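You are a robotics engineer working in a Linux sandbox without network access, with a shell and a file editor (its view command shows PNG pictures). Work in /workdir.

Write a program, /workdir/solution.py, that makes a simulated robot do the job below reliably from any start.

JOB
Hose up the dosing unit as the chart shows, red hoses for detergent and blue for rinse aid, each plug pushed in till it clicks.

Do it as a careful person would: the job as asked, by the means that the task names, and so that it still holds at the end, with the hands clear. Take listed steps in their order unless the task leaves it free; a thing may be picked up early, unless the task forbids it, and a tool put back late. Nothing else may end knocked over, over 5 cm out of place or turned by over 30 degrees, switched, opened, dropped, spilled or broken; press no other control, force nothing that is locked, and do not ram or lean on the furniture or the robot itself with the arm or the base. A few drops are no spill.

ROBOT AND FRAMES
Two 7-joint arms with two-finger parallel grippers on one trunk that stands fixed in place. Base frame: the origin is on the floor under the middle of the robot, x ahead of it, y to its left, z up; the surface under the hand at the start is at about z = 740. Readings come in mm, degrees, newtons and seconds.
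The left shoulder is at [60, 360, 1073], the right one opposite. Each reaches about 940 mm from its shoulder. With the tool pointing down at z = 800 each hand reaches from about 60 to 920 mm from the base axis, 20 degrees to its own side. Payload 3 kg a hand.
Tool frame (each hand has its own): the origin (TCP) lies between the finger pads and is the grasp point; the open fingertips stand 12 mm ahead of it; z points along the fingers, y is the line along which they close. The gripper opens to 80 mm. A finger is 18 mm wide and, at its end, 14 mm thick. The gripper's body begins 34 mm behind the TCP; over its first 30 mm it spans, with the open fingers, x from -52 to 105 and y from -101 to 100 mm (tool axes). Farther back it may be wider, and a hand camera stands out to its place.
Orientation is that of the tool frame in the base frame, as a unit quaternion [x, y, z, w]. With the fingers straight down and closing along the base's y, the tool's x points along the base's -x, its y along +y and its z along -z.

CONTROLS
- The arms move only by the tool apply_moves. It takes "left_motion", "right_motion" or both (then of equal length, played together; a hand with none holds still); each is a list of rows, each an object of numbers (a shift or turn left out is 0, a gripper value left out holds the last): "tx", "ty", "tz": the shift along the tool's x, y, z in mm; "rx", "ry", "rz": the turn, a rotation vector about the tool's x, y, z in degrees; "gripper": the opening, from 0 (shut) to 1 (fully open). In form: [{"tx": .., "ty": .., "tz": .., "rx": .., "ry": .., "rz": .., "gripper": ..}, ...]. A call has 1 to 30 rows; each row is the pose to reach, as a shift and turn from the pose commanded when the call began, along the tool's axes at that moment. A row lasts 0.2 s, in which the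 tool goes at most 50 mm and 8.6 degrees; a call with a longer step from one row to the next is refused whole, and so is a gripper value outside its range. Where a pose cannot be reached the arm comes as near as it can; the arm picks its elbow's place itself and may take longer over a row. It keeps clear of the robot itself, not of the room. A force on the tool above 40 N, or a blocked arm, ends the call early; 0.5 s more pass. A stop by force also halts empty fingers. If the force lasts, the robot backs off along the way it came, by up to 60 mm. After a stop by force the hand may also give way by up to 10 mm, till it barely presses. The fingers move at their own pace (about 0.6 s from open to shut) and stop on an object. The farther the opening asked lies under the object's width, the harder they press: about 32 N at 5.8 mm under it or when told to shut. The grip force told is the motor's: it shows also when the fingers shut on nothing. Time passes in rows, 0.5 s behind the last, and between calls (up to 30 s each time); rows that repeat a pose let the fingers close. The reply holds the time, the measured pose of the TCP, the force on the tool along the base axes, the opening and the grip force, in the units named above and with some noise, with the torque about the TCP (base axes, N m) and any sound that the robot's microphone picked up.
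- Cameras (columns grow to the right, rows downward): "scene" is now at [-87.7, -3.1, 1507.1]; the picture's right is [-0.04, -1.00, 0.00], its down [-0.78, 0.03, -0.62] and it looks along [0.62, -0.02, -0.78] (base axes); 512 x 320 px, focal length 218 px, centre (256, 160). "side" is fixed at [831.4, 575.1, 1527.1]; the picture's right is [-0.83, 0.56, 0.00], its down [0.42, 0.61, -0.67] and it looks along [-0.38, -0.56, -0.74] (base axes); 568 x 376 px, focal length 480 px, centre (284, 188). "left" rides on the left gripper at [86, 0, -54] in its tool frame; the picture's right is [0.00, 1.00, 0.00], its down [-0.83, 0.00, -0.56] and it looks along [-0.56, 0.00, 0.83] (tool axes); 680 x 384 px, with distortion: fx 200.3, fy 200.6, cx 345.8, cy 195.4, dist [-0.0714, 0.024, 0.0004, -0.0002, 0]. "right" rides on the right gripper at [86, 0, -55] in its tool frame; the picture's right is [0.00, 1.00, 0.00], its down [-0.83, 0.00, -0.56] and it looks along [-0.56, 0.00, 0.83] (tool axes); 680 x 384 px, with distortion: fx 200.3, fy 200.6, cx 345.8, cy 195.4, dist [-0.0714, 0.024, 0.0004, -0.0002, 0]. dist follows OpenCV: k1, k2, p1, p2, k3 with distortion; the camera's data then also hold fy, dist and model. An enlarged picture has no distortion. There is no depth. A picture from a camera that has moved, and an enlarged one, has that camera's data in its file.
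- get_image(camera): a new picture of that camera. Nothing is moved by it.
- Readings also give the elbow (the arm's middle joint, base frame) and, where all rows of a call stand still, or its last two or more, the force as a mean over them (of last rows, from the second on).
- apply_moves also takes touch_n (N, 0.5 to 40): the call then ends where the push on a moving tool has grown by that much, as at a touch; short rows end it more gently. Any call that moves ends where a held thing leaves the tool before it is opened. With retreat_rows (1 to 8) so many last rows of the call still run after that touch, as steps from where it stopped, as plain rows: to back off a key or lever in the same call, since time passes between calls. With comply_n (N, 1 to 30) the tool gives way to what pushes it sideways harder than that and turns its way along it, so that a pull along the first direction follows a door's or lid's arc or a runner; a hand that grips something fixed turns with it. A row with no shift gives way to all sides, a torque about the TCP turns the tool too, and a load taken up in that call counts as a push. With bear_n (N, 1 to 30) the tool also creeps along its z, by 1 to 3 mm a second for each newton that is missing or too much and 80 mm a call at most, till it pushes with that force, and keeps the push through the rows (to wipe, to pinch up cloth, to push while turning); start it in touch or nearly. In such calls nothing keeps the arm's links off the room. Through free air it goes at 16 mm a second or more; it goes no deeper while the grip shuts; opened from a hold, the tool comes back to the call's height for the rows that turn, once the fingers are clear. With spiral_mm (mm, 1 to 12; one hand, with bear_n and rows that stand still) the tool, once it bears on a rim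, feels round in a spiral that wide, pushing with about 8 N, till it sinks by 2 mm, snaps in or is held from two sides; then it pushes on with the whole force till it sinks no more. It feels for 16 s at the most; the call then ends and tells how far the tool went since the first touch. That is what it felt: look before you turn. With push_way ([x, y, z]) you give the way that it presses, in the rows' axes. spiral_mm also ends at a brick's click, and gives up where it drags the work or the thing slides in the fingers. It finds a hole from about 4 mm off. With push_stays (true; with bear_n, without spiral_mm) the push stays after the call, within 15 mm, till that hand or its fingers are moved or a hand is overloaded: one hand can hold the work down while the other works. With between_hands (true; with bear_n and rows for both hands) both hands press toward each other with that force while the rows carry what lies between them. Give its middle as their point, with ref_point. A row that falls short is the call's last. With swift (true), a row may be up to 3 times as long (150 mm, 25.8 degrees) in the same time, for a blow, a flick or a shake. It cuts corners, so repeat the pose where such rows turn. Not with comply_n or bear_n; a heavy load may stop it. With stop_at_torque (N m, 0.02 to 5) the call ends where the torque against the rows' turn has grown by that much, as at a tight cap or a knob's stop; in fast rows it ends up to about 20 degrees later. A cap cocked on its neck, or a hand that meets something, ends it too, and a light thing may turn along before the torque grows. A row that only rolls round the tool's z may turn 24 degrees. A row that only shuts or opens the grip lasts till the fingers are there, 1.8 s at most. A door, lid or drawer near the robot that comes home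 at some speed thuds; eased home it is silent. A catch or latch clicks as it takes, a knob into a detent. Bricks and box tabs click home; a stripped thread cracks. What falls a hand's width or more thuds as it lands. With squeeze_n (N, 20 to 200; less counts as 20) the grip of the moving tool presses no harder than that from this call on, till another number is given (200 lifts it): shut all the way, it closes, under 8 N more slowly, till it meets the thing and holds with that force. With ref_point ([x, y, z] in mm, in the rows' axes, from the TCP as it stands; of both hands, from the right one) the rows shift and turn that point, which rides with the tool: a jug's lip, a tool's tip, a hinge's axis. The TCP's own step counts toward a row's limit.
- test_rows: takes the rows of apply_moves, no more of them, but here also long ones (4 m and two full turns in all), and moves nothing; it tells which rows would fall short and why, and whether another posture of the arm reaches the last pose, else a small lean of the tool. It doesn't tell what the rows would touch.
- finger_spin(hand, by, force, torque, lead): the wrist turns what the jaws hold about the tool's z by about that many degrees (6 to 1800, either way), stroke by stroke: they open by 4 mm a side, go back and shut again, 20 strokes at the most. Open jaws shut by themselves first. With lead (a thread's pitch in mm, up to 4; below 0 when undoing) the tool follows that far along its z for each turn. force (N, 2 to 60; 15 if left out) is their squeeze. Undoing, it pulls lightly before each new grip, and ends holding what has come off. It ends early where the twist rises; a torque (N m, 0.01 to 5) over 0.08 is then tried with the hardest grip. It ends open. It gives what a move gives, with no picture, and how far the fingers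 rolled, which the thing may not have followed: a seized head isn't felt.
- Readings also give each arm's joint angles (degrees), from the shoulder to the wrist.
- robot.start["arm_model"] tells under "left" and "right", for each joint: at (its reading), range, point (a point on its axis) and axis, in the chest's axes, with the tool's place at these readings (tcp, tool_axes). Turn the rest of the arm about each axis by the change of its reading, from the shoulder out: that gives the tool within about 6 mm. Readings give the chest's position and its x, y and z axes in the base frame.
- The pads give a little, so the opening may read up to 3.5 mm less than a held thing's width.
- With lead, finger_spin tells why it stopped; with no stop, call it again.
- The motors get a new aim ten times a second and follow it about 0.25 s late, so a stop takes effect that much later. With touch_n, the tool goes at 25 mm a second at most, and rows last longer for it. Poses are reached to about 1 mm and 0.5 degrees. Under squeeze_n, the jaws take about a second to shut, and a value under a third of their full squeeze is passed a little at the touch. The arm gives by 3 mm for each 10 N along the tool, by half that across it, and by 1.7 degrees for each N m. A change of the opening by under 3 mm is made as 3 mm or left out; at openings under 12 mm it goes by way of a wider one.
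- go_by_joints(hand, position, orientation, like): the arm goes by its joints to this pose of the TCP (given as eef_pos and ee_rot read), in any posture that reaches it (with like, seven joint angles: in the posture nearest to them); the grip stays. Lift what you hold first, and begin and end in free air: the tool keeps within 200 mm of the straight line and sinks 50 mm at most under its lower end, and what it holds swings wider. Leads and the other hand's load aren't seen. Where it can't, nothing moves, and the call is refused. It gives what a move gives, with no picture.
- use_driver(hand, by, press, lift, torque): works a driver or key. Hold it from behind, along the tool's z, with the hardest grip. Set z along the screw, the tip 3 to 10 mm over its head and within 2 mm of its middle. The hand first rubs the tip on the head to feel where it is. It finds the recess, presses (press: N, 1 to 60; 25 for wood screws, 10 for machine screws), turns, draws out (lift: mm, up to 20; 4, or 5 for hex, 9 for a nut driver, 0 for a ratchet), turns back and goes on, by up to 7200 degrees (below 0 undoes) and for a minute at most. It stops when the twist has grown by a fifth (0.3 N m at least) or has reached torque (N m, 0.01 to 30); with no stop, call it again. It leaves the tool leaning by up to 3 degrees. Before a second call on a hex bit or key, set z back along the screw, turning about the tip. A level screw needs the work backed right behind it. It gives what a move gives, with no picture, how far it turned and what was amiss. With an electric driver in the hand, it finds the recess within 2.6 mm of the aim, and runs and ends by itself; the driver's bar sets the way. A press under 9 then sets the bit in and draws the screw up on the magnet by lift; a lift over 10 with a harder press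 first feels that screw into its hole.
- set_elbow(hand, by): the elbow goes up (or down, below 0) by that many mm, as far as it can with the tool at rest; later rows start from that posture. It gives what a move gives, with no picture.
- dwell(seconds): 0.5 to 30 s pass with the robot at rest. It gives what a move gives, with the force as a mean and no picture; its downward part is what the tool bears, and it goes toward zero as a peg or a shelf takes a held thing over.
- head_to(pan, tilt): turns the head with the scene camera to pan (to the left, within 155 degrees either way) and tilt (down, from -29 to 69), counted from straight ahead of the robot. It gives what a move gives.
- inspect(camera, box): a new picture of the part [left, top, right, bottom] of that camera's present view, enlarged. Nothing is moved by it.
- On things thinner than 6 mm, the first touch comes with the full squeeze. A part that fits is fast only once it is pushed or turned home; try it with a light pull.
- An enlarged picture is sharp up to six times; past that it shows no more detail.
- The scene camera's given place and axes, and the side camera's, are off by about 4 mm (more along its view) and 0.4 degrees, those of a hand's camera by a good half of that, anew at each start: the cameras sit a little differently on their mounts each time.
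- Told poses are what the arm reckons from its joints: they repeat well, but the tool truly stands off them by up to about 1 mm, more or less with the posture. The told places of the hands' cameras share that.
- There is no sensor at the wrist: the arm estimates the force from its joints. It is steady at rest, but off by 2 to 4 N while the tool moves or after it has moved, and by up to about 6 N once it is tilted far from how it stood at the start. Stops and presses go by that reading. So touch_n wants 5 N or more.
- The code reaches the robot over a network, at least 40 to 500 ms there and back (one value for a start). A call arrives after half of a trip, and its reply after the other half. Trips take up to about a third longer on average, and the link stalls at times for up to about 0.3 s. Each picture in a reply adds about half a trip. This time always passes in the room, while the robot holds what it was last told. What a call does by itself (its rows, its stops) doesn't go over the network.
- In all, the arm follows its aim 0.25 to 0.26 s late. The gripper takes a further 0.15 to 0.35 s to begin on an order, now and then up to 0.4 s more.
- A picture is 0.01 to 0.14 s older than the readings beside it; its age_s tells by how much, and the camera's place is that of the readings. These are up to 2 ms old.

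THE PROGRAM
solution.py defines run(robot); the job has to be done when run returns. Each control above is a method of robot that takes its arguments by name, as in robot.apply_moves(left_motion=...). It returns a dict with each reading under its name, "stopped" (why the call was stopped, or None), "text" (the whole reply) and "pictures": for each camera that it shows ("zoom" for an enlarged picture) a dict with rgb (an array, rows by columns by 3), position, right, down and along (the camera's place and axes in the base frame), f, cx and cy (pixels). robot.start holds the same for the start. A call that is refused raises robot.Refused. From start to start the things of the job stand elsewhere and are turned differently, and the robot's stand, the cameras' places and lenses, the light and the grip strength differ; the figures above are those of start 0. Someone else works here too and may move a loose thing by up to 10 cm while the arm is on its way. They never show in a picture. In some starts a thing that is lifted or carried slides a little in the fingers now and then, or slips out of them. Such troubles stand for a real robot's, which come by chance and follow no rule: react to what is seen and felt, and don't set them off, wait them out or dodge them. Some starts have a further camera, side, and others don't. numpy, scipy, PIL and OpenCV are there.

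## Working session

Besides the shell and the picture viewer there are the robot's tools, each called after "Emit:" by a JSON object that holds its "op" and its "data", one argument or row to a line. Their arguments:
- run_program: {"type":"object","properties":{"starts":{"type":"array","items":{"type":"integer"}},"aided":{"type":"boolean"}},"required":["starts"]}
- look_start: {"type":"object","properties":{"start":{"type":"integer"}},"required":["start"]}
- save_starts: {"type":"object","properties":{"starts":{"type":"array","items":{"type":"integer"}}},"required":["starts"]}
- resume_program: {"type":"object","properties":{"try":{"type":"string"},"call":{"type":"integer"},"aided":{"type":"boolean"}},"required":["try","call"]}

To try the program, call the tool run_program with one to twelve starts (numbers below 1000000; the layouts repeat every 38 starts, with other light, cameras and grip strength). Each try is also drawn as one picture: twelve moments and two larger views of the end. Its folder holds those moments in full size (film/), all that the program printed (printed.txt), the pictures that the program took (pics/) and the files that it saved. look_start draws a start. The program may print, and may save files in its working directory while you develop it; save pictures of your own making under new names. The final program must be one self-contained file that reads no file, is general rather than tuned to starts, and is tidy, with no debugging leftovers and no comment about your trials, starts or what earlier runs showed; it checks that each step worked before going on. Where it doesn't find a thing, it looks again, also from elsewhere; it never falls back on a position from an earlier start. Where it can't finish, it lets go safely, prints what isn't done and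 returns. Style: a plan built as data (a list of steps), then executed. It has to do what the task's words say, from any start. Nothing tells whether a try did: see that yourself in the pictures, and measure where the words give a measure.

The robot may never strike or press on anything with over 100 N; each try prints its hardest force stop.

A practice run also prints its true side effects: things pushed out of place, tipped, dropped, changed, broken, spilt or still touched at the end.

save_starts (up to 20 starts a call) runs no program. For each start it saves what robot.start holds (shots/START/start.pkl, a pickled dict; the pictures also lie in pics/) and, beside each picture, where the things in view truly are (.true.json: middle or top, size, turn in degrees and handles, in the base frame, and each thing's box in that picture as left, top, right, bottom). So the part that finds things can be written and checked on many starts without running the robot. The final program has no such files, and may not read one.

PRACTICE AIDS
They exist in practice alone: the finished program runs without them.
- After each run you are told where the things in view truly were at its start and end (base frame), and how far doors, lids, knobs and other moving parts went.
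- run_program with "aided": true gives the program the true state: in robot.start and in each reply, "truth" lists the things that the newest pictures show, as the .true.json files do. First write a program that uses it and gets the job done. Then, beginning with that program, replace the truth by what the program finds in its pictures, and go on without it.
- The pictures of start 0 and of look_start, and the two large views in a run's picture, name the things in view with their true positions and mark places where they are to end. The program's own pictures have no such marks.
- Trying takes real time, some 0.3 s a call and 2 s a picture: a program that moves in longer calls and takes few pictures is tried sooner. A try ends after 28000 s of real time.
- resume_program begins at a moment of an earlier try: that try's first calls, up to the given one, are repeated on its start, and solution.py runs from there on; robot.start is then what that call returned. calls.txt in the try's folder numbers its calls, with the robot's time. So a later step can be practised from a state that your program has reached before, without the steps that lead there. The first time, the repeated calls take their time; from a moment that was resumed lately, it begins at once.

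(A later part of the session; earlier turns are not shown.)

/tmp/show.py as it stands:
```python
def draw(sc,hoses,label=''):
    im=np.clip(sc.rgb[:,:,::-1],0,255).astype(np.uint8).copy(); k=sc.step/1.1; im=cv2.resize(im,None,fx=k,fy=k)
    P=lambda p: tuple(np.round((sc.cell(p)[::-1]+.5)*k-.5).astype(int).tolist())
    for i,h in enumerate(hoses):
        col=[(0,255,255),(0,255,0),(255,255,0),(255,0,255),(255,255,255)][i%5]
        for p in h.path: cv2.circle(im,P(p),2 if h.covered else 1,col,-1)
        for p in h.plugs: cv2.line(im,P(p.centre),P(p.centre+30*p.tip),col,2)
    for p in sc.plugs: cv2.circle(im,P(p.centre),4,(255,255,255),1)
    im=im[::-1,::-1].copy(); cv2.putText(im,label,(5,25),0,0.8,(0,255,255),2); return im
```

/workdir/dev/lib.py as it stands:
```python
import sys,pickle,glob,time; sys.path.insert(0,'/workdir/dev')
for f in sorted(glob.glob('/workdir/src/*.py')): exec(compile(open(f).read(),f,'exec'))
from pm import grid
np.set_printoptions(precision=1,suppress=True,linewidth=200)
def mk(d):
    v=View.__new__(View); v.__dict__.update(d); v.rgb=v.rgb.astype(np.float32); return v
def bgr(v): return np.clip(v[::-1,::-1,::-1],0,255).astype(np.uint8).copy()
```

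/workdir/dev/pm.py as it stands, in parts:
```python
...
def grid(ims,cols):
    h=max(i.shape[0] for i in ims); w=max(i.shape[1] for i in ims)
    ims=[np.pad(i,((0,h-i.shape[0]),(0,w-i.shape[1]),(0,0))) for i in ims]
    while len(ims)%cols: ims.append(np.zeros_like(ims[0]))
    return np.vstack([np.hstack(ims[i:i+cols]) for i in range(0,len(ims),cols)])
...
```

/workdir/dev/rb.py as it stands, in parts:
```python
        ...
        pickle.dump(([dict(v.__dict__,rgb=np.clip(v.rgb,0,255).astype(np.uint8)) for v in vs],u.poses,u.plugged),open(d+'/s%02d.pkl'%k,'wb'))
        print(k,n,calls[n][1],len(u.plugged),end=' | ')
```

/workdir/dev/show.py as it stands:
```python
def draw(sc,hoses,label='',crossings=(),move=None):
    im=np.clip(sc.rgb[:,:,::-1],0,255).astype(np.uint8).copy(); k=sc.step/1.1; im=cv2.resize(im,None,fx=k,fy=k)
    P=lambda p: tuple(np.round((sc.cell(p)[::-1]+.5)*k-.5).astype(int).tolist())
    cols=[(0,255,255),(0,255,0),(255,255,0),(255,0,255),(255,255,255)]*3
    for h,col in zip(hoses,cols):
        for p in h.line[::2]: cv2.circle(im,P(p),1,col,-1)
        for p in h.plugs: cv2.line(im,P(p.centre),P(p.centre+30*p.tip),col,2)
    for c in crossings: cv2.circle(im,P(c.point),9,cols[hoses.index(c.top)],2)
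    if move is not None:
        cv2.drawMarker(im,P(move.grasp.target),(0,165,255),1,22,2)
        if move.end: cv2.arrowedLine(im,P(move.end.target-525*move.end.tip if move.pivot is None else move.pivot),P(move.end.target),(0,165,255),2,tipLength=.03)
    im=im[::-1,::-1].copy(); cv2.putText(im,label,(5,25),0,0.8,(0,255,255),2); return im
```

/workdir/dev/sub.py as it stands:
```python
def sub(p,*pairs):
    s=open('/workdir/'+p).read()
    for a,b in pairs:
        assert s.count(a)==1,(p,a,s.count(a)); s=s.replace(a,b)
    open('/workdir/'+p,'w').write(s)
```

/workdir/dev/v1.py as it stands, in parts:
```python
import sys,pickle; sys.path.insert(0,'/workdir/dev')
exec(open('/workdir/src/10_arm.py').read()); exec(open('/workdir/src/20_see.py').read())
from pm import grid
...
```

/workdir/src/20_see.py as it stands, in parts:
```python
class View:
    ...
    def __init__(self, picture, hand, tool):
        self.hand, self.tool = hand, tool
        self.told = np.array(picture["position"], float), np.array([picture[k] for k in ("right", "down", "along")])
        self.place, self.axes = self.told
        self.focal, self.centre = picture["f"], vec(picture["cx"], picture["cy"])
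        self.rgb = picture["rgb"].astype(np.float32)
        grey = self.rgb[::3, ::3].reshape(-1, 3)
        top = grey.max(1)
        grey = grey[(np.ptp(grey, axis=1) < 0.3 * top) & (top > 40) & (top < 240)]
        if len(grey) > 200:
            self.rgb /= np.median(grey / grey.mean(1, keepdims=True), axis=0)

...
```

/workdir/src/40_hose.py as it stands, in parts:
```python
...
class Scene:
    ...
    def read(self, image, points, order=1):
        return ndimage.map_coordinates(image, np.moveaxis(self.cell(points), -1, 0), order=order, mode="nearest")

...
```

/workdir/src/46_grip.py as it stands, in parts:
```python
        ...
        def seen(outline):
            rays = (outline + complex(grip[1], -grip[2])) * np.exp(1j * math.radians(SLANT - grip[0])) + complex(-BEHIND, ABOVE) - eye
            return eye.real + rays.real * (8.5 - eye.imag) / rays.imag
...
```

```bash
cd /workdir && sed -i 's/calls\[n\]\[1\]/calls.get(n,"??")[1]/' dev/rb.py && python dev/rb.py 027_start1006 >/dev/null; python dev/v6.py $(for i in 01 02 03 04 05 06 07 08 09 10 11 12; do echo 027_start1006/s$i; done)
```

```text
027_start1006/s01 4 ['red', 'blue'] [1, 0, 0, 0] [] now 3.9 ['3.0S', '3.3H', '3.6S', '4.0H', '4.3R'] ('right', (0, 0, 1, 0, 0, 0))
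027_start1006/s02 5 ['red', 'blue'] [0, 0, 0, 0, 0] ['1.46/0.09', '1.46/0.09', '0.07/0.02'] now 9.0 ['7.8S', '8.6S', '8.8S', '9.2H', '9.4R'] ('right', (0, 0, 1, 0, 0, 0))
027_start1006/s03 4 ['red', 'blue'] [0, 0, 0, 0] ['1.45/0.14', '0.03/0.02'] now 6.9 ['5.6S', '6.4S', '6.8S', '6.9S', '7.3R'] ('right', (0, 0, 1, 0, 0, 0))
027_start1006/s04 4 ['red', 'blue'] [0, 0, 0, 0] ['1.51/0.06'] now 4.3 ['3.1S', '3.5S', '4.2H', '4.3H', '4.5H'] ('left', (0, 0, 1, 0, 6, 0))
027_start1006/s05 4 ['red', 'blue'] [0, 0, 0, 0] ['2.34/0.03'] now 4.3 ['3.2S', '3.4S', '4.3H', '4.6R', '4.7R'] ('left', (0, 0, 1, 0, 6, 0))
027_start1006/s06 4 ['red', 'blue'] [0, 0, 0, 0] ['2.14/0.01'] now 4.3 ['3.2S', '3.5S', '4.3H', '4.7R', '4.7H'] ('left', (0, 0, 1, 0, 6, 0))
027_start1006/s07 4 ['red', 'blue'] [0, 0, 0, 0] [] now 3.6 ['2.5S', '3.2S', '3.6H', '4.0R', '4.0R'] ('right', (0, 0, 1, 0, 6, 0))
027_start1006/s08 4 ['red', 'blue'] [1, 0, 0, 0] [] now 2.2 ['2.2H', '2.6R', '2.6R', '2.6R', '2.6R'] ('right', (20, 0, 1, 0, 0, 0))
027_start1006/s09 3 ['blue', 'blue'] [0, 0, 0] [] now 3.2 ['1.7H', '1.9S', '2.4H', '3.6R', '3.6R'] ('right', (20, 0, 1, 0, 0, 0))
027_start1006/s10 3 ['blue', 'blue'] [0, 0, 0] ['0.14/0.46'] now 6.1 ['6.4R', '6.5R', '6.5R', '6.5R', '6.5R'] ('left', (15, 0))
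027_start1006/s11 3 ['blue', 'blue'] [0, 0, 0] ['0.05/0.16'] now 6.7 ['2.8S', '6.9H', '7.3R', '7.3R', '7.4R'] ('left', (20, 0, 1, 0, 0, 72))
027_start1006/s12 3 ['blue', 'blue'] [0, 0, 0] ['0.10/1.87'] now 6.7 ['2.7S', '6.9H', '7.3R', '7.4R', '7.5R'] ('left', (20, 0, 1, 0, 0, 72))
```

View /workdir/view/a.png

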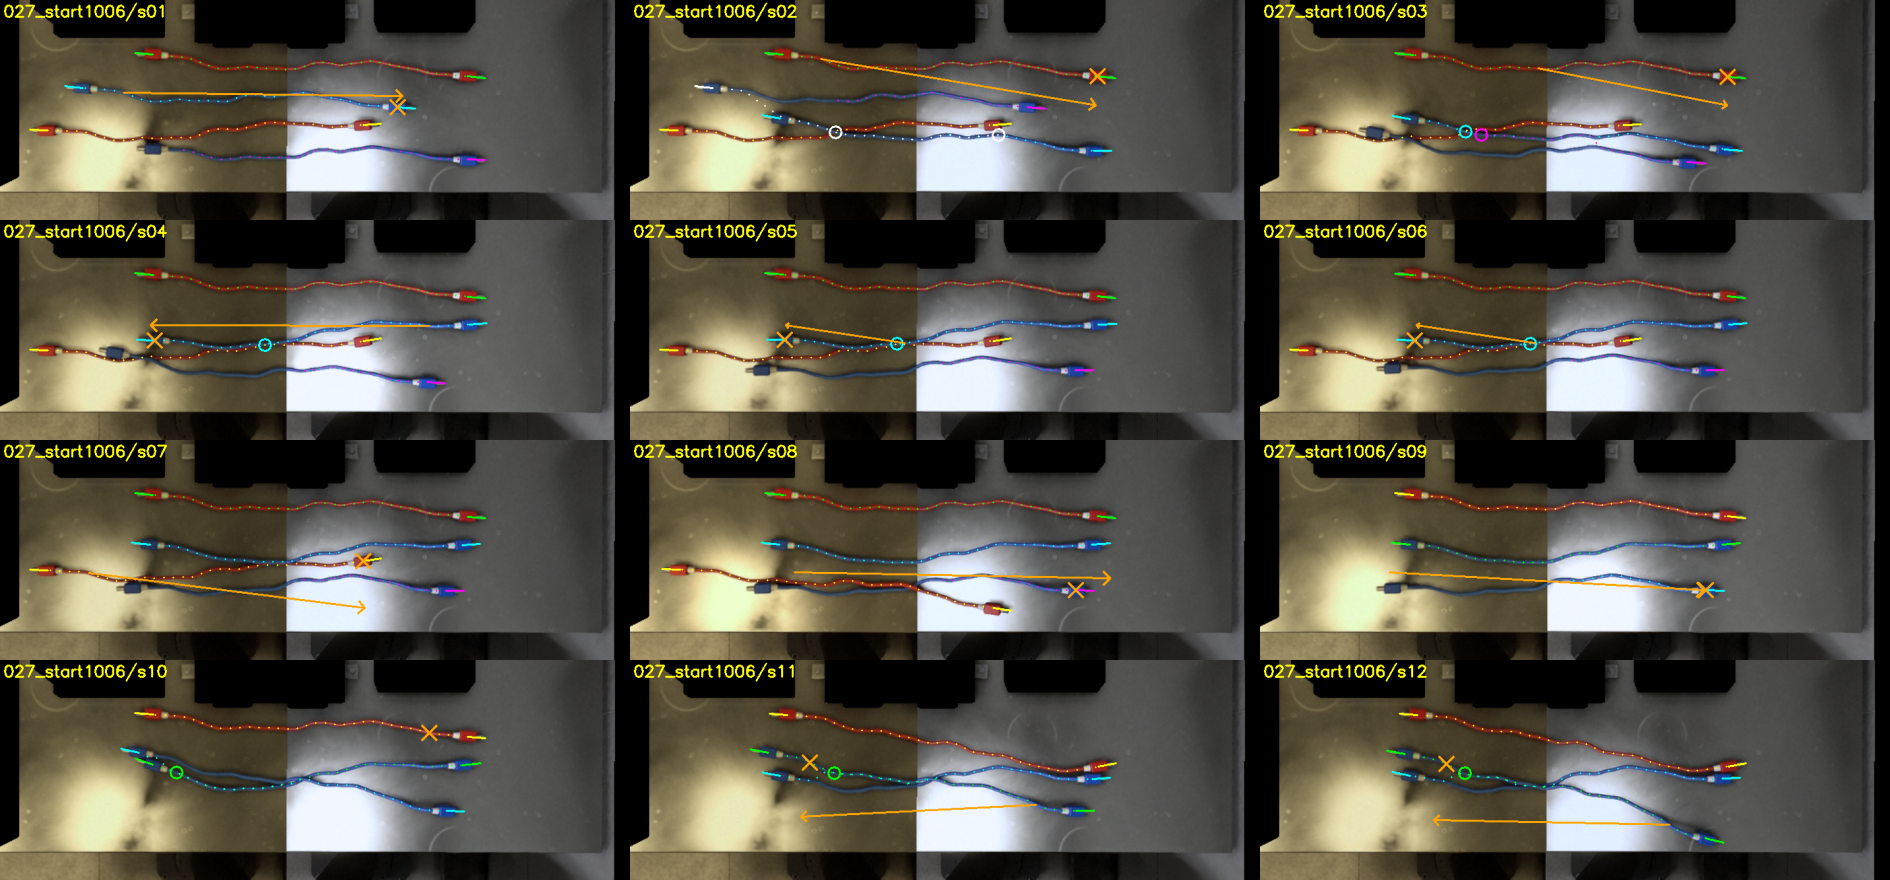

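```bash
cd /workdir && python - <<'P'
import cv2,numpy as np
a=cv2.imread('runs/027_start1006/pics/025_zoom.png');b=cv2.imread('runs/027_start1006/pics/026_zoom.png')
print(a.shape)
cv2.imwrite('view/a.png',np.hstack([a,b]))
for im in (a,b):
    rgb=im[:,:,::-1].astype(float); g=rgb[::3,::3].reshape(-1,3); top=g.max(1); m=(np.ptp(g,axis=1)<0.3*top)&(top>40)&(top<240)
    print(m.mean(),np.median(g[m]/g[m].mean(1,keepdims=True),axis=0),np.median(g[(top>40)&(top<240)]/g[(top>40)&(top<240)].mean(1,keepdims=True),axis=0))
P
```

```text
(385, 680, 3)
0.03063210736604856 [1.08394161 0.91304348 1.00540541] [1.29015544 0.96725441 0.74025974]
0.8041184304886795 [1.05405405 1.02884615 0.91463415] [1.05405405 1.02803738 0.91428571]
```

View /workdir/view/a.png

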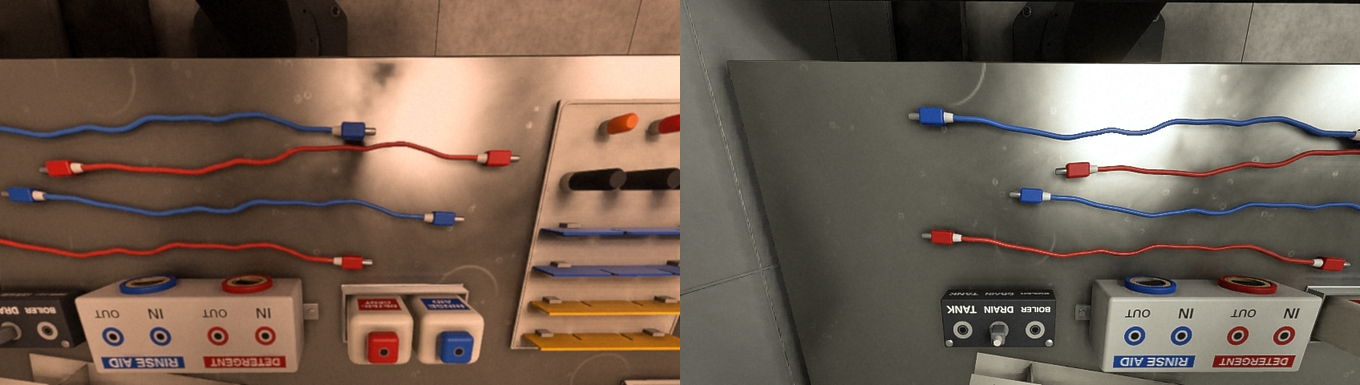

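```bash
cd /workdir && cat > dev/wb.py <<'P'
import glob,cv2,numpy as np,json,collections
np.set_printoptions(precision=2,suppress=True,linewidth=200)
def old(rgb):
    g=rgb[::3,::3].reshape(-1,3); top=g.max(1); g=g[(np.ptp(g,axis=1)<0.3*top)&(top>40)&(top<240)]
    return np.median(g/g.mean(1,keepdims=True),axis=0) if len(g)>200 else np.ones(3)
def new(rgb):
    g=rgb[::3,::3].reshape(-1,3); top=g.max(1); g=g[(top>40)&(top<240)]
    return np.median(g/g.mean(1,keepdims=True),axis=0) if len(g)>200 else np.ones(3)
rows=[];seen=set()
for d in sorted(glob.glob('runs/*_start*'))[::-1]:
    n=int(d.split('start')[1])
    if n in seen: continue
    for k in('002','003'):
        im=cv2.imread(f'{d}/pics/{k}_zoom.png')
        if im is None: continue
        seen.add(n); rgb=im[:,:,::-1].astype(np.float32); a,b=old(rgb),new(rgb)
        rows.append((np.ptp(b)/b.max(),d,k,a,b))
rows.sort(key=lambda r:-r[0]); print(len(rows))
for r in rows[:25]: print('%.2f'%r[0],*r[1:])
print(np.percentile([r[0] for r in rows],[10,50,75,90,95]))
P
python dev/wb.py
```

```text
158
0.43 runs/027_start1006 002 [1.09 0.92 1.  ] [1.29 0.97 0.74]
0.23 runs/024_start144 003 [1.12 1.02 0.86] [1.12 1.02 0.86]
0.23 runs/018_start72 002 [1.13 0.99 0.87] [1.13 0.99 0.87]
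0.22 runs/026_start116 003 [1.11 1.02 0.87] [1.11 1.02 0.86]
0.20 runs/025_start174 003 [1.1  1.01 0.89] [1.1  1.01 0.89]
0.20 runs/024_start144 002 [1.09 1.03 0.88] [1.09 1.03 0.88]
0.19 runs/022_start55 003 [1.1  1.01 0.89] [1.1  1.01 0.89]
0.19 runs/025_start174 002 [1.1  1.01 0.89] [1.1  1.01 0.89]
0.18 runs/026_start334 003 [1.08 1.03 0.89] [1.08 1.03 0.88]
0.18 runs/018_start72 003 [1.1 1.  0.9] [1.1 1.  0.9]
0.17 runs/026_start334 002 [1.07 1.03 0.89] [1.08 1.03 0.89]
0.17 runs/023_start111 003 [1.09 1.01 0.9 ] [1.09 1.01 0.9 ]
0.17 runs/025_start203 003 [1.08 1.02 0.9 ] [1.08 1.02 0.9 ]
0.17 runs/025_start220 003 [1.09 1.01 0.91] [1.09 1.01 0.91]
0.17 runs/024_start127 002 [1.08 1.02 0.9 ] [1.08 1.02 0.9 ]
0.16 runs/026_start116 002 [1.08 1.02 0.9 ] [1.08 1.02 0.9 ]
0.16 runs/018_start45 003 [1.07 1.02 0.9 ] [1.07 1.02 0.9 ]
0.16 runs/026_start120 002 [1.08 1.01 0.91] [1.08 1.01 0.91]
0.16 runs/026_start119 002 [1.07 1.03 0.9 ] [1.07 1.03 0.9 ]
0.16 runs/026_start121 003 [1.07 1.02 0.91] [1.07 1.02 0.91]
0.16 runs/025_start203 002 [1.08 1.01 0.91] [1.08 1.01 0.91]
0.15 runs/020_start41 003 [1.07 1.01 0.91] [1.07 1.01 0.91]
0.15 runs/025_start296 002 [1.07 1.01 0.92] [1.07 1.01 0.92]
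0.15 runs/023_start87 002 [1.06 1.03 0.91] [1.06 1.02 0.91]
0.15 runs/020_start38 003 [1.06 1.04 0.9 ] [1.06 1.03 0.9 ]
[0.03 0.1  0.12 0.16 0.18][ WARN:0@2.295] global loadsave.cpp:275 findDecoder imread_('runs/016_start37/pics/002_zoom.png'): can't open/read file: check file path/integrity
[ WARN:0@2.295] global loadsave.cpp:275 findDecoder imread_('runs/016_start37/pics/003_zoom.png'): can't open/read file: check file path/integrity
[ WARN:0@2.295] global loadsave.cpp:275 findDecoder imread_('runs/016_start36/pics/002_zoom.png'): can't open/read file: check file path/integrity
[ WARN:0@2.295] global loadsave.cpp:275 findDecoder imread_('runs/016_start36/pics/003_zoom.png'): can't open/read file: check file path/integrity
[ WARN:0@2.295] global loadsave.cpp:275 findDecoder imread_('runs/016_start35/pics/002_zoom.png'): can't open/read file: check file path/integrity
[ WARN:0@2.295] global loadsave.cpp:275 findDecoder imread_('runs/016_start35/pics/003_zoom.png'): can't open/read file: check file path/integrity
[ WARN:0@2.295] global loadsave.cpp:275 findDecoder imread_('runs/016_start33/pics/002_zoom.png'): can't open/read file: check file path/integrity
[ WARN:0@2.295] global loadsave.cpp:275 findDecoder imread_('runs/016_start33/pics/003_zoom.png'): can't open/read file: check file path/integrity
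[ WARN:0@2.295] global loadsave.cpp:275 findDecoder imread_('runs/016_start32/pics/002_zoom.png'): can't open/read file: check file path/integrity
[ WARN:0@2.295] global loadsave.cpp:275 findDecoder imread_('runs/016_start32/pics/003_zoom.png'): can't open/read file: check file path/integrity
[ WARN:0@2.295] global loadsave.cpp:275 findDecoder imread_('runs/016_start31/pics/002_zoom.png'): can't open/read file: check file path/integrity
[ WARN:0@2.295] global loadsave.cpp:275 findDecoder imread_('runs/016_start31/pics/003_zoom.png'): can't open/read file: check file path/integrity
[ WARN:0@2.295] global loadsave.cpp:275 findDecoder imread_('runs/016_start30/pics/002_zoom.png'): can't open/read file: check file path/integrity
[ WARN:0@2.295] global loadsave.cpp:275 findDecoder imread_('runs/016_start30/pics/003_zoom.png'): can't open/read file: check file path/integrity
[ WARN:0@2.295] global loadsave.cpp:275 findDecoder imread_('runs/016_start29/pics/002_zoom.png'): can't open/read file: check file path/integrity
[ WARN:0@2.295] global loadsave.cpp:275 findDecoder imread_('runs/016_start29/pics/003_zoom.png'): can't open/read file: check file path/integrity
[ WARN:0@2.295] global loadsave.cpp:275 findDecoder imread_('runs/016_start28/pics/002_zoom.png'): can't open/read file: check file path/integrity
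[ WARN:0@2.295] global loadsave.cpp:275 findDecoder imread_('runs/016_start28/pics/003_zoom.png'): can't open/read file: check file path/integrity
[ WARN:0@2.295] global loadsave.cpp:275 findDecoder imread_('runs/016_start22/pics/002_zoom.png'): can't open/read file: check file path/integrity
[ WARN:0@2.295] global loadsave.cpp:275 findDecoder imread_('runs/016_start22/pics/003_zoom.png'): can't open/read file: check file path/integrity
[ WARN:0@2.295] global loadsave.cpp:275 findDecoder imread_('runs/015_start27/pics/002_zoom.png'): can't open/read file: check file path/integrity
[ WARN:0@2.295] global loadsave.cpp:275 findDecoder imread_('runs/015_start27/pics/003_zoom.png'): can't open/read file: check file path/integrity
[ WARN:0@2.295] global loadsave.cpp:275 findDecoder imread_('runs/015_start25/pics/002_zoom.png'): can't open/read file: check file path/integrity
[ WARN:0@2.295] global loadsave.cpp:275 findDecoder imread_('runs/015_start25/pics/003_zoom.png'): can't open/read file: check file path/integrity
[ WARN:0@2.295] global loadsave.cpp:275 findDecoder imread_('runs/015_start2/pics/002_zoom.png'): can't open/read file: check file path/integrity
[ WARN:0@2.295] global loadsave.cpp:275 findDecoder imread_('runs/015_start2/pics/003_zoom.png'): can't open/read file: check file path/integrity
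[ WARN:0@2.295] global loadsave.cpp:275 findDecoder imread_('runs/015_start16/pics/002_zoom.png'): can't open/read file: check file path/integrity
[ WARN:0@2.295] global loadsave.cpp:275 findDecoder imread_('runs/015_start16/pics/003_zoom.png'): can't open/read file: check file path/integrity
[ WARN:0@2.295] global loadsave.cpp:275 findDecoder imread_('runs/015_start1/pics/002_zoom.png'): can't open/read file: check file path/integrity
[ WARN:0@2.295] global loadsave.cpp:275 findDecoder imread_('runs/015_start1/pics/003_zoom.png'): can't open/read file: check file path/integrity
[ WARN:0@2.295] global loadsave.cpp:275 findDecoder imread_('runs/014_start27/pics/002_zoom.png'): can't open/read file: check file path/integrity
[ WARN:0@2.295] global loadsave.cpp:275 findDecoder imread_('runs/014_start27/pics/003_zoom.png'): can't open/read file: check file path/integrity
[ WARN:0@2.295] global loadsave.cpp:275 findDecoder imread_('runs/014_start26/pics/002_zoom.png'): can't open/read file: check file path/integrity
[ WARN:0@2.295] global loadsave.cpp:275 findDecoder imread_('runs/014_start26/pics/003_zoom.png'): can't open/read file: check file path/integrity
[ WARN:0@2.295] global loadsave.cpp:275 findDecoder imread_('runs/014_start25/pics/002_zoom.png'): can't open/read file: check file path/integrity
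[ WARN:0@2.295] global loadsave.cpp:275 findDecoder imread_('runs/014_start25/pics/003_zoom.png'): can't open/read file: check file path/integrity
[ WARN:0@2.295] global loadsave.cpp:275 findDecoder imread_('runs/014_start24/pics/002_zoom.png'): can't open/read file: check file path/integrity
[ WARN:0@2.295] global loadsave.cpp:275 findDecoder imread_('runs/014_start24/pics/003_zoom.png'): can't open/read file: check file path/integrity
[ WARN:0@2.295] global loadsave.cpp:275 findDecoder imread_('runs/014_start22/pics/002_zoom.png'): can't open/read file: check file path/integrity
[ WARN:0@2.295] global loadsave.cpp:275 findDecoder imread_('runs/014_start22/pics/003_zoom.png'): can't open/read file: check file path/integrity
[ WARN:0@2.295] global loadsave.cpp:275 findDecoder imread_('runs/014_start21/pics/002_zoom.png'): can't open/read file: check file path/integrity
[ WARN:0@2.296] global loadsave.cpp:275 findDecoder imread_('runs/014_start21/pics/003_zoom.png'): can't open/read file: check file path/integrity
[ WARN:0@2.296] global loadsave.cpp:275 findDecoder imread_('runs/014_start20/pics/002_zoom.png'): can't open/read file: check file path/integrity
[ WARN:0@2.296] global loadsave.cpp:275 findDecoder imread_('runs/014_start20/pics/003_zoom.png'): can't open/read file: check file path/integrity
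[ WARN:0@2.296] global loadsave.cpp:275 findDecoder imread_('runs/014_start19/pics/002_zoom.png'): can't open/read file: check file path/integrity
[ WARN:0@2.296] global loadsave.cpp:275 findDecoder imread_('runs/014_start19/pics/003_zoom.png'): can't open/read file: check file path/integrity
[ WARN:0@2.296] global loadsave.cpp:275 findDecoder imread_('runs/014_start18/pics/002_zoom.png'): can't open/read file: check file path/integrity
[ WARN:0@2.296] global loadsave.cpp:275 findDecoder imread_('runs/014_start18/pics/003_zoom.png'): can't open/read file: check file path/integrity
[ WARN:0@2.296] global loadsave.cpp:275 findDecoder imread_('runs/013_start5/pics/002_zoom.png'): can't open/read file: check file path/integrity
[ WARN:0@2.296] global loadsave.cpp:275 findDecoder imread_('runs/013_start5/pics/003_zoom.png'): can't open/read file: check file path/integrity
[ WARN:0@2.296] global loadsave.cpp:275 findDecoder imread_('runs/013_start4/pics/002_zoom.png'): can't open/read file: check file path/integrity
[ WARN:0@2.296] global loadsave.cpp:275 findDecoder imread_('runs/013_start4/pics/003_zoom.png'): can't open/read file: check file path/integrity
[ WARN:0@2.296] global loadsave.cpp:275 findDecoder imread_('runs/013_start3/pics/002_zoom.png'): can't open/read file: check file path/integrity
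[ WARN:0@2.296] global loadsave.cpp:275 findDecoder imread_('runs/013_start3/pics/003_zoom.png'): can't open/read file: check file path/integrity
[ WARN:0@2.296] global loadsave.cpp:275 findDecoder imread_('runs/013_start2/pics/002_zoom.png'): can't open/read file: check file path/integrity
[ WARN:0@2.296] global loadsave.cpp:275 findDecoder imread_('runs/013_start2/pics/003_zoom.png'): can't open/read file: check file path/integrity
[ WARN:0@2.296] global loadsave.cpp:275 findDecoder imread_('runs/013_start12/pics/002_zoom.png'): can't open/read file: check file path/integrity
[ WARN:0@2.296] global loadsave.cpp:275 findDecoder imread_('runs/013_start12/pics/003_zoom.png'): can't open/read file: check file path/integrity
[ WARN:0@2.296] global loadsave.cpp:275 findDecoder imread_('runs/013_start10/pics/002_zoom.png'): can't open/read file: check file path/integrity
[ WARN:0@2.296] global loadsave.cpp:275 findDecoder imread_('runs/013_start10/pics/003_zoom.png'): can't open/read file: check file path/integrity
[ WARN:0@2.296] global loadsave.cpp:275 findDecoder imread_('runs/013_start1/pics/002_zoom.png'): can't open/read file: check file path/integrity
[ WARN:0@2.296] global loadsave.cpp:275 findDecoder imread_('runs/013_start1/pics/003_zoom.png'): can't open/read file: check file path/integrity
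[ WARN:0@2.296] global loadsave.cpp:275 findDecoder imread_('runs/012_start8/pics/002_zoom.png'): can't open/read file: check file path/integrity
[ WARN:0@2.296] global loadsave.cpp:275 findDecoder imread_('runs/012_start8/pics/003_zoom.png'): can't open/read file: check file path/integrity
[ WARN:0@2.296] global loadsave.cpp:275 findDecoder imread_('runs/012_start14/pics/002_zoom.png'): can't open/read file: check file path/integrity
[ WARN:0@2.296] global loadsave.cpp:275 findDecoder imread_('runs/012_start14/pics/003_zoom.png'): can't open/read file: check file path/integrity
[ WARN:0@2.296] global loadsave.cpp:275 findDecoder imread_('runs/011_start17/pics/002_zoom.png'): can't open/read file: check file path/integrity
[ WARN:0@2.296] global loadsave.cpp:275 findDecoder imread_('runs/011_start17/pics/003_zoom.png'): can't open/read file: check file path/integrity
[ WARN:0@2.296] global loadsave.cpp:275 findDecoder imread_('runs/011_start16/pics/002_zoom.png'): can't open/read file: check file path/integrity
[ WARN:0@2.296] global loadsave.cpp:275 findDecoder imread_('runs/011_start16/pics/003_zoom.png'): can't open/read file: check file path/integrity
[ WARN:0@2.296] global loadsave.cpp:275 findDecoder imread_('runs/011_start15/pics/002_zoom.png'): can't open/read file: check file path/integrity
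[ WARN:0@2.296] global loadsave.cpp:275 findDecoder imread_('runs/011_start15/pics/003_zoom.png'): can't open/read file: check file path/integrity
[ WARN:0@2.296] global loadsave.cpp:275 findDecoder imread_('runs/011_start14/pics/002_zoom.png'): can't open/read file: check file path/integrity
[ WARN:0@2.296] global loadsave.cpp:275 findDecoder imread_('runs/011_start14/pics/003_zoom.png'): can't open/read file: check file path/integrity
[ WARN:0@2.296] global loadsave.cpp:275 findDecoder imread_('runs/011_start13/pics/002_zoom.png'): can't open/read file: check file path/integrity
[ WARN:0@2.296] global loadsave.cpp:275 findDecoder imread_('runs/011_start13/pics/003_zoom.png'): can't open/read file: check file path/integrity
[ WARN:0@2.296] global loadsave.cpp:275 findDecoder imread_('runs/011_start12/pics/002_zoom.png'): can't open/read file: check file path/integrity
[ WARN:0@2.296] global loadsave.cpp:275 findDecoder imread_('runs/011_start12/pics/003_zoom.png'): can't open/read file: check file path/integrity
[ WARN:0@2.296] global loadsave.cpp:275 findDecoder imread_('runs/010_start9/pics/002_zoom.png'): can't open/read file: check file path/integrity
[ WARN:0@2.296] global loadsave.cpp:275 findDecoder imread_('runs/010_start9/pics/003_zoom.png'): can't open/read file: check file path/integrity
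[ WARN:0@2.296] global loadsave.cpp:275 findDecoder imread_('runs/009_start9/pics/002_zoom.png'): can't open/read file: check file path/integrity
[ WARN:0@2.296] global loadsave.cpp:275 findDecoder imread_('runs/009_start9/pics/003_zoom.png'): can't open/read file: check file path/integrity
[ WARN:0@2.296] global loadsave.cpp:275 findDecoder imread_('runs/008_start9/pics/002_zoom.png'): can't open/read file: check file path/integrity
[ WARN:0@2.296] global loadsave.cpp:275 findDecoder imread_('runs/008_start9/pics/003_zoom.png'): can't open/read file: check file path/integrity
[ WARN:0@2.296] global loadsave.cpp:275 findDecoder imread_('runs/007_start9/pics/002_zoom.png'): can't open/read file: check file path/integrity
[ WARN:0@2.296] global loadsave.cpp:275 findDecoder imread_('runs/007_start9/pics/003_zoom.png'): can't open/read file: check file path/integrity
[ WARN:0@2.296] global loadsave.cpp:275 findDecoder imread_('runs/006_start9/pics/002_zoom.png'): can't open/read file: check file path/integrity
[ WARN:0@2.296] global loadsave.cpp:275 findDecoder imread_('runs/006_start9/pics/003_zoom.png'): can't open/read file: check file path/integrity
[ WARN:0@2.296] global loadsave.cpp:275 findDecoder imread_('runs/006_start8/pics/002_zoom.png'): can't open/read file: check file path/integrity
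[ WARN:0@2.296] global loadsave.cpp:275 findDecoder imread_('runs/006_start8/pics/003_zoom.png'): can't open/read file: check file path/integrity
[ WARN:0@2.296] global loadsave.cpp:275 findDecoder imread_('runs/006_start7/pics/002_zoom.png'): can't open/read file: check file path/integrity
[ WARN:0@2.296] global loadsave.cpp:275 findDecoder imread_('runs/006_start7/pics/003_zoom.png'): can't open/read file: check file path/integrity
[ WARN:0@2.296] global loadsave.cpp:275 findDecoder imread_('runs/006_start6/pics/002_zoom.png'): can't open/read file: check file path/integrity
[ WARN:0@2.296] global loadsave.cpp:275 findDecoder imread_('runs/006_start6/pics/003_zoom.png'): can't open/read file: check file path/integrity
[ WARN:0@2.296] global loadsave.cpp:275 findDecoder imread_('runs/006_start5/pics/002_zoom.png'): can't open/read file: check file path/integrity
[ WARN:0@2.296] global loadsave.cpp:275 findDecoder imread_('runs/006_start5/pics/003_zoom.png'): can't open/read file: check file path/integrity
[ WARN:0@2.296] global loadsave.cpp:275 findDecoder imread_('runs/006_start4/pics/002_zoom.png'): can't open/read file: check file path/integrity
[ WARN:0@2.296] global loadsave.cpp:275 findDecoder imread_('runs/006_start4/pics/003_zoom.png'): can't open/read file: check file path/integrity
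[ WARN:0@2.296] global loadsave.cpp:275 findDecoder imread_('runs/006_start3/pics/002_zoom.png'): can't open/read file: check file path/integrity
[ WARN:0@2.296] global loadsave.cpp:275 findDecoder imread_('runs/006_start3/pics/003_zoom.png'): can't open/read file: check file path/integrity
[ WARN:0@2.296] global loadsave.cpp:275 findDecoder imread_('runs/006_start2/pics/002_zoom.png'): can't open/read file: check file path/integrity
[ WARN:0@2.296] global loadsave.cpp:275 findDecoder imread_('runs/006_start2/pics/003_zoom.png'): can't open/read file: check file path/integrity
[ WARN:0@2.296] global loadsave.cpp:275 findDecoder imread_('runs/006_start11/pics/002_zoom.png'): can't open/read file: check file path/integrity
[ WARN:0@2.296] global loadsave.cpp:275 findDecoder imread_('runs/006_start11/pics/003_zoom.png'): can't open/read file: check file path/integrity
[ WARN:0@2.296] global loadsave.cpp:275 findDecoder imread_('runs/006_start10/pics/002_zoom.png'): can't open/read file: check file path/integrity
[ WARN:0@2.296] global loadsave.cpp:275 findDecoder imread_('runs/006_start10/pics/003_zoom.png'): can't open/read file: check file path/integrity
[ WARN:0@2.296] global loadsave.cpp:275 findDecoder imread_('runs/006_start1/pics/002_zoom.png'): can't open/read file: check file path/integrity
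[ WARN:0@2.296] global loadsave.cpp:275 findDecoder imread_('runs/006_start1/pics/003_zoom.png'): can't open/read file: check file path/integrity
[ WARN:0@2.296] global loadsave.cpp:275 findDecoder imread_('runs/005_start3/pics/002_zoom.png'): can't open/read file: check file path/integrity
[ WARN:0@2.296] global loadsave.cpp:275 findDecoder imread_('runs/005_start3/pics/003_zoom.png'): can't open/read file: check file path/integrity
[ WARN:0@2.296] global loadsave.cpp:275 findDecoder imread_('runs/005_start1/pics/002_zoom.png'): can't open/read file: check file path/integrity
[ WARN:0@2.296] global loadsave.cpp:275 findDecoder imread_('runs/005_start1/pics/003_zoom.png'): can't open/read file: check file path/integrity
```

```bash
cd /workdir && cat > dev/wb2.py <<'P'
import glob,cv2,numpy as np,json,collections
from multiprocessing import Pool
np.set_printoptions(precision=2,suppress=True,linewidth=200)
def old(rgb):
    g=rgb[::3,::3].reshape(-1,3); top=g.max(1); g=g[(np.ptp(g,axis=1)<0.3*top)&(top>40)&(top<240)]
    return np.median(g/g.mean(1,keepdims=True),axis=0) if len(g)>200 else np.ones(3)
def plain(rgb):
    g=rgb[::3,::3].reshape(-1,3); top=g.max(1); g=g[(top>40)&(top<240)]
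    return np.median(g/g.mean(1,keepdims=True),axis=0) if len(g)>200 else np.ones(3)
def one(f):
    rgb=cv2.imread(f)[:,:,::-1].astype(np.float32); a,b=old(rgb),plain(rgb); return abs(a-b).max(),f,a,b
if __name__=='__main__':
    R=Pool(4).map(one,[f for f in glob.glob('runs/02[5-7]*/pics/*_zoom.png') if '1006' not in f]); R.sort(key=lambda r:-r[0]); print(len(R))
    for r in R[:12]: print('%.2f'%r[0],*r[1:])
    print(np.percentile([r[0] for r in R],[50,90,99,99.9])*100)
    print([str(plain(cv2.imread(f)[:,:,::-1].astype(np.float32))) for f in sorted(glob.glob('runs/027_start1006/pics/*_zoom.png')) if plain(cv2.imread(f)[:,:,::-1].astype(np.float32))[0]>1.13])
P
nproc; python dev/wb2.py 2>&1 | cut -c1-1800
```

```text
2
2188
0.01 runs/025_start220/pics/055_zoom.png [1.07 1.   0.93] [1.08 1.   0.91]
0.01 runs/026_start119/pics/087_zoom.png [1.03 1.03 0.95] [1.03 1.03 0.94]
0.01 runs/027_start1011/pics/639_zoom.png [1.01 1.01 0.98] [1.01 1.01 0.99]
0.01 runs/025_start296/pics/056_zoom.png [1.04 1.01 0.95] [1.05 1.01 0.94]
0.01 runs/027_start1002/pics/053_zoom.png [1.05 1.   0.94] [1.06 1.   0.93]
0.01 runs/027_start1003/pics/180_zoom.png [1.02 1.01 0.97] [1.03 1.01 0.96]
0.01 runs/027_start1003/pics/162_zoom.png [1.02 1.01 0.97] [1.03 1.01 0.96]
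0.01 runs/026_start115/pics/184_zoom.png [0.99 1.02 0.99] [0.99 1.02 0.98]
0.01 runs/027_start1008/pics/200_zoom.png [1.04 1.02 0.94] [1.05 1.01 0.93]
0.01 runs/026_start119/pics/401_zoom.png [1.02 1.03 0.95] [1.02 1.03 0.96]
0.01 runs/026_start123/pics/055_zoom.png [1.04 1.03 0.93] [1.04 1.02 0.93]
0.01 runs/027_start1001/pics/050_zoom.png [1.06 1.   0.94] [1.06 1.   0.93]
[0.09 0.35 0.8  0.96]
['[1.29 0.97 0.74]', '[1.3  0.97 0.73]', '[1.29 0.97 0.74]', '[1.3  0.97 0.73]', '[1.28 0.97 0.75]', '[1.3  0.97 0.73]', '[1.3  0.97 0.74]', '[1.29 0.97 0.74]', '[1.31 0.97 0.72]', '[1.29 0.96 0.75]', '[1.29 0.97 0.74]', '[1.27 0.96 0.77]', '[1.29 0.97 0.74]', '[1.29 0.97 0.73]', '[1.29 0.96 0.74]', '[1.29 0.97 0.74]', '[1.29 0.97 0.74]', '[1.3  0.97 0.73]', '[1.29 0.97 0.74]', '[1.29 0.97 0.74]', '[1.3  0.97 0.73]', '[1.29 0.97 0.74]', '[1.29 0.96 0.74]', '[1.29 0.97 0.74]', '[1.29 0.96 0.74]', '[1.29 0.97 0.74]', '[1.31 0.97 0.72]', '[1.29 0.97 0.74]', '[1.29 0.97 0.74]', '[1.3  0.97 0.73]', '[1.3  0.96 0.74]', '[1.26 0.96 0.77]', '[1.29 0.97 0.74]', '[1.29 0.96 0.74]', '[1.29 0.97 0.74]', '[1.29 0.97 0.74]', '[1.3  0.97 0.72]', '[1.29 0.97 0.74]', '[1.3  0.97 0.72]', '[1.29 0.97 0.74]', '[1.3  0.97 0.73]', '[1.3  0.97 0.73]', '[1.29 0.97 0.74]', '[1.3  0.97 0.73]', '[1.29 0.97 0.74]', '[1.3  0.97 0.73]', '[1.29 0.96 0.74]', '[1.29 0.96 0.74]', '[1.29 0.96 0.74]', '[1.29 0.97 0.74]', '[1.29 0.97 0.75]', '[1.29 0.97 0.74]', '[1.28 0.97 0.75]', '[1.31 0.97 0.72]', '[1.29 0.97 0.74]', '[1.29 0.97 0.73]', '[1.29 0.97 0.74]', '[1.28 0.97 0.75]', '[1.3  0.96 0.74]', '[1.29 0.96 0.74]', '[1.29 0.97 0.74]', '[1.31 0.97 0.72]', '[1.29 0.97 0.74]', '[1.29 0.96 0.74]', '[1.29 0.97 0.74]', '[1.29 0.97 0.74]', '[1.31 0.97 0.72]', '[1.29 0.97 0.74]', '[1.31 0.97 0.72]', '[1.29 0.97 0.74]', '[1.3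  0.97 0.73]', '[1.29 0.97 0.74]', '[1.29 0.97 0.74]', '[1.31 0.97 0.72]', '[1.28 0.97 0.75]', '[1.28 0.97 0.76]', '[1.26 0.97 0.77]', '[1.29 0.97 0.74]', '[1.3  0.97 0.73]', '[1.29 0.96 0.74]', '[1.29 0.96 0.74]']
```

Emit:
{"op": "save_starts", "data": {
  "starts": [2000,2001,2002,2003,2004,2005,2006,2007,2008,2009,2010,2011,2012,2013,2014,2015,2016,2017,2018,2019]
}}

```text
shots/2000: start.pkl, pics/000_scene.true.json, pics/000_right.true.json, pics/000_left.true.json, pics/000_side.true.json
shots/2001: start.pkl, pics/000_scene.true.json, pics/000_right.true.json, pics/000_left.true.json, pics/000_side.true.json
shots/2002: start.pkl, pics/000_scene.true.json, pics/000_right.true.json, pics/000_left.true.json, pics/000_side.true.json
shots/2003: start.pkl, pics/000_scene.true.json, pics/000_right.true.json, pics/000_left.true.json, pics/000_side.true.json
shots/2004: start.pkl, pics/000_scene.true.json, pics/000_right.true.json, pics/000_left.true.json, pics/000_side.true.json
shots/2005: start.pkl, pics/000_scene.true.json, pics/000_right.true.json, pics/000_left.true.json, pics/000_side.true.json
shots/2006: start.pkl, pics/000_scene.true.json, pics/000_right.true.json, pics/000_left.true.json, pics/000_side.true.json
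shots/2007: start.pkl, pics/000_scene.true.json, pics/000_right.true.json, pics/000_left.true.json, pics/000_side.true.json
shots/2008: start.pkl, pics/000_scene.true.json, pics/000_right.true.json, pics/000_left.true.json, pics/000_side.true.json
shots/2009: start.pkl, pics/000_scene.true.json, pics/000_right.true.json, pics/000_left.true.json, pics/000_side.true.json
shots/2010: start.pkl, pics/000_scene.true.json, pics/000_right.true.json, pics/000_left.true.json, pics/000_side.true.json
shots/2011: start.pkl, pics/000_scene.true.json, pics/000_right.true.json, pics/000_left.true.json, pics/000_side.true.json
shots/2012: start.pkl, pics/000_scene.true.json, pics/000_right.true.json, pics/000_left.true.json, pics/000_side.true.json
shots/2013: start.pkl, pics/000_scene.true.json, pics/000_right.true.json, pics/000_left.true.json, pics/000_side.true.json
shots/2014: start.pkl, pics/000_scene.true.json, pics/000_right.true.json, pics/000_left.true.json, pics/000_side.true.json
shots/2015: start.pkl, pics/000_scene.true.json, pics/000_right.true.json, pics/000_left.true.json, pics/000_side.true.json
shots/2016: start.pkl, pics/000_scene.true.json, pics/000_right.true.json, pics/000_left.true.json, pics/000_side.true.json
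shots/2017: start.pkl, pics/000_scene.true.json, pics/000_right.true.json, pics/000_left.true.json, pics/000_side.true.json
shots/2018: start.pkl, pics/000_scene.true.json, pics/000_right.true.json, pics/000_left.true.json, pics/000_side.true.json
shots/2019: start.pkl, pics/000_scene.true.json, pics/000_right.true.json, pics/000_left.true.json, pics/000_side.true.json
```

```bash
cd /workdir && python - <<'P'
exec(open('dev/sub.py').read())
sub('src/20_see.py',('''        grey = self.rgb[::3, ::3].reshape(-1, 3)
        top = grey.max(1)
        grey = grey[(np.ptp(grey, axis=1) < 0.3 * top) & (top > 40) & (top < 240)]
''','''        # Most of any picture is grey, so the median hue of its well exposed pixels is the camera's cast.
        grey = self.rgb[::3, ::3].reshape(-1, 3)
        grey = grey[(grey.max(1) > 40) & (grey.max(1) < 240)]
'''))
P
cat > dev/cam.py <<'P'
import glob,cv2,numpy as np,os,sys
sys.path.insert(0,'dev'); from pm import grid
np.set_printoptions(precision=2,suppress=True,linewidth=200)
F={}
for f in glob.glob('shots/*/pics/000_*.png')+glob.glob('runs/*/pics/000_*.png'):
    n=int(f.split('/')[1].split('start')[-1]); F[n,f.split('_')[-1][:-4]]=f
R=[]
for (n,c),f in F.items():
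    rgb=cv2.imread(f)[:,:,::-1].astype(np.float32); g=rgb[::3,::3].reshape(-1,3); t=g.max(1); g2=g[(t>40)&(t<240)]; b=np.median(g2/g2.mean(1,keepdims=True),axis=0)
    L=rgb.mean(2); hp=L-cv2.GaussianBlur(L,(0,0),1.0); lp=cv2.GaussianBlur(L,(0,0),1.)-cv2.GaussianBlur(L,(0,0),3.)
    R.append((n,c,f,b,np.ptp(b)/b.max(),np.median(L),np.median(abs(hp))/np.median(L)*100,np.percentile(abs(hp),99)/np.percentile(abs(lp),99)))
print(len(R),len({r[0] for r in R}))
for r in sorted(R,key=lambda r:-r[4])[:14]: print(r[0],r[1],r[3],'%.2f'%r[4])
H=[r for r in R if r[1] in('left','right')]; ims=[]
for k,name in((4,'cast'),(5,'light'),(6,'grain'),(7,'sharp')):
    S=sorted(H,key=lambda r:r[k]); print(name,np.percentile([r[k] for r in H],[0,2,10,50,90,98,100]),[(r[0],r[1]) for r in S[:4]],[(r[0],r[1]) for r in S[-4:]])
    for r in {'cast':S[-4:],'light':S[:2]+S[-2:],'grain':S[-4:],'sharp':S[:4]}[name]:
        im=cv2.resize(cv2.imread(r[2]),(450,254),interpolation=cv2.INTER_AREA); cv2.putText(im,f'{name} {r[0]} {r[1]}',(3,15),0,.5,(0,255,255),1); ims.append(im)
cv2.imwrite('view/a.png',grid(ims,4))
P
python dev/cam.py
```

```text
536 134
1006 left [1.28 0.97 0.76] 0.41
2016 left [1.13 1.01 0.86] 0.23
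2006 right [1.13 1.   0.87] 0.23
2010 left [1.11 1.03 0.86] 0.23
144 right [1.12 1.02 0.87] 0.22
72 left [1.12 0.99 0.89] 0.21
2006 side [1.12 1.   0.88] 0.21
30 scene [1.12 0.99 0.89] 0.20
220 side [1.11 1.   0.89] 0.20
116 right [1.1  1.02 0.88] 0.20
2019 right [1.1  1.02 0.88] 0.20
2001 right [1.11 1.   0.89] 0.19
18 left [1.1  1.01 0.89] 0.19
2008 right [1.09 1.02 0.89] 0.18
cast [0.01 0.02 0.03 0.08 0.15 0.21 0.41] [(26, 'left'), (106, 'right'), (50, 'left'), (190, 'right')] [(2010, 'left'), (2006, 'right'), (2016, 'left'), (1006, 'left')]
light [ 62.67  78.67  90.67 107.33 129.67 143.   177.33] [(43, 'left'), (125, 'right'), (4, 'right'), (152, 'left')] [(56, 'right'), (24, 'left'), (20, 'right'), (11, 'left')]
grain [0.34 0.41 0.51 0.87 1.41 1.67 1.83] [(119, 'right'), (2007, 'right'), (11, 'left'), (48, 'right')] [(44, 'left'), (116, 'left'), (1011, 'left'), (80, 'left')]
sharp [0.45 0.48 0.55 0.72 0.98 1.09 1.13] [(17, 'left'), (79, 'right'), (21, 'right'), (42, 'left')] [(2014, 'right'), (2017, 'left'), (116, 'left'), (53, 'right')]
```

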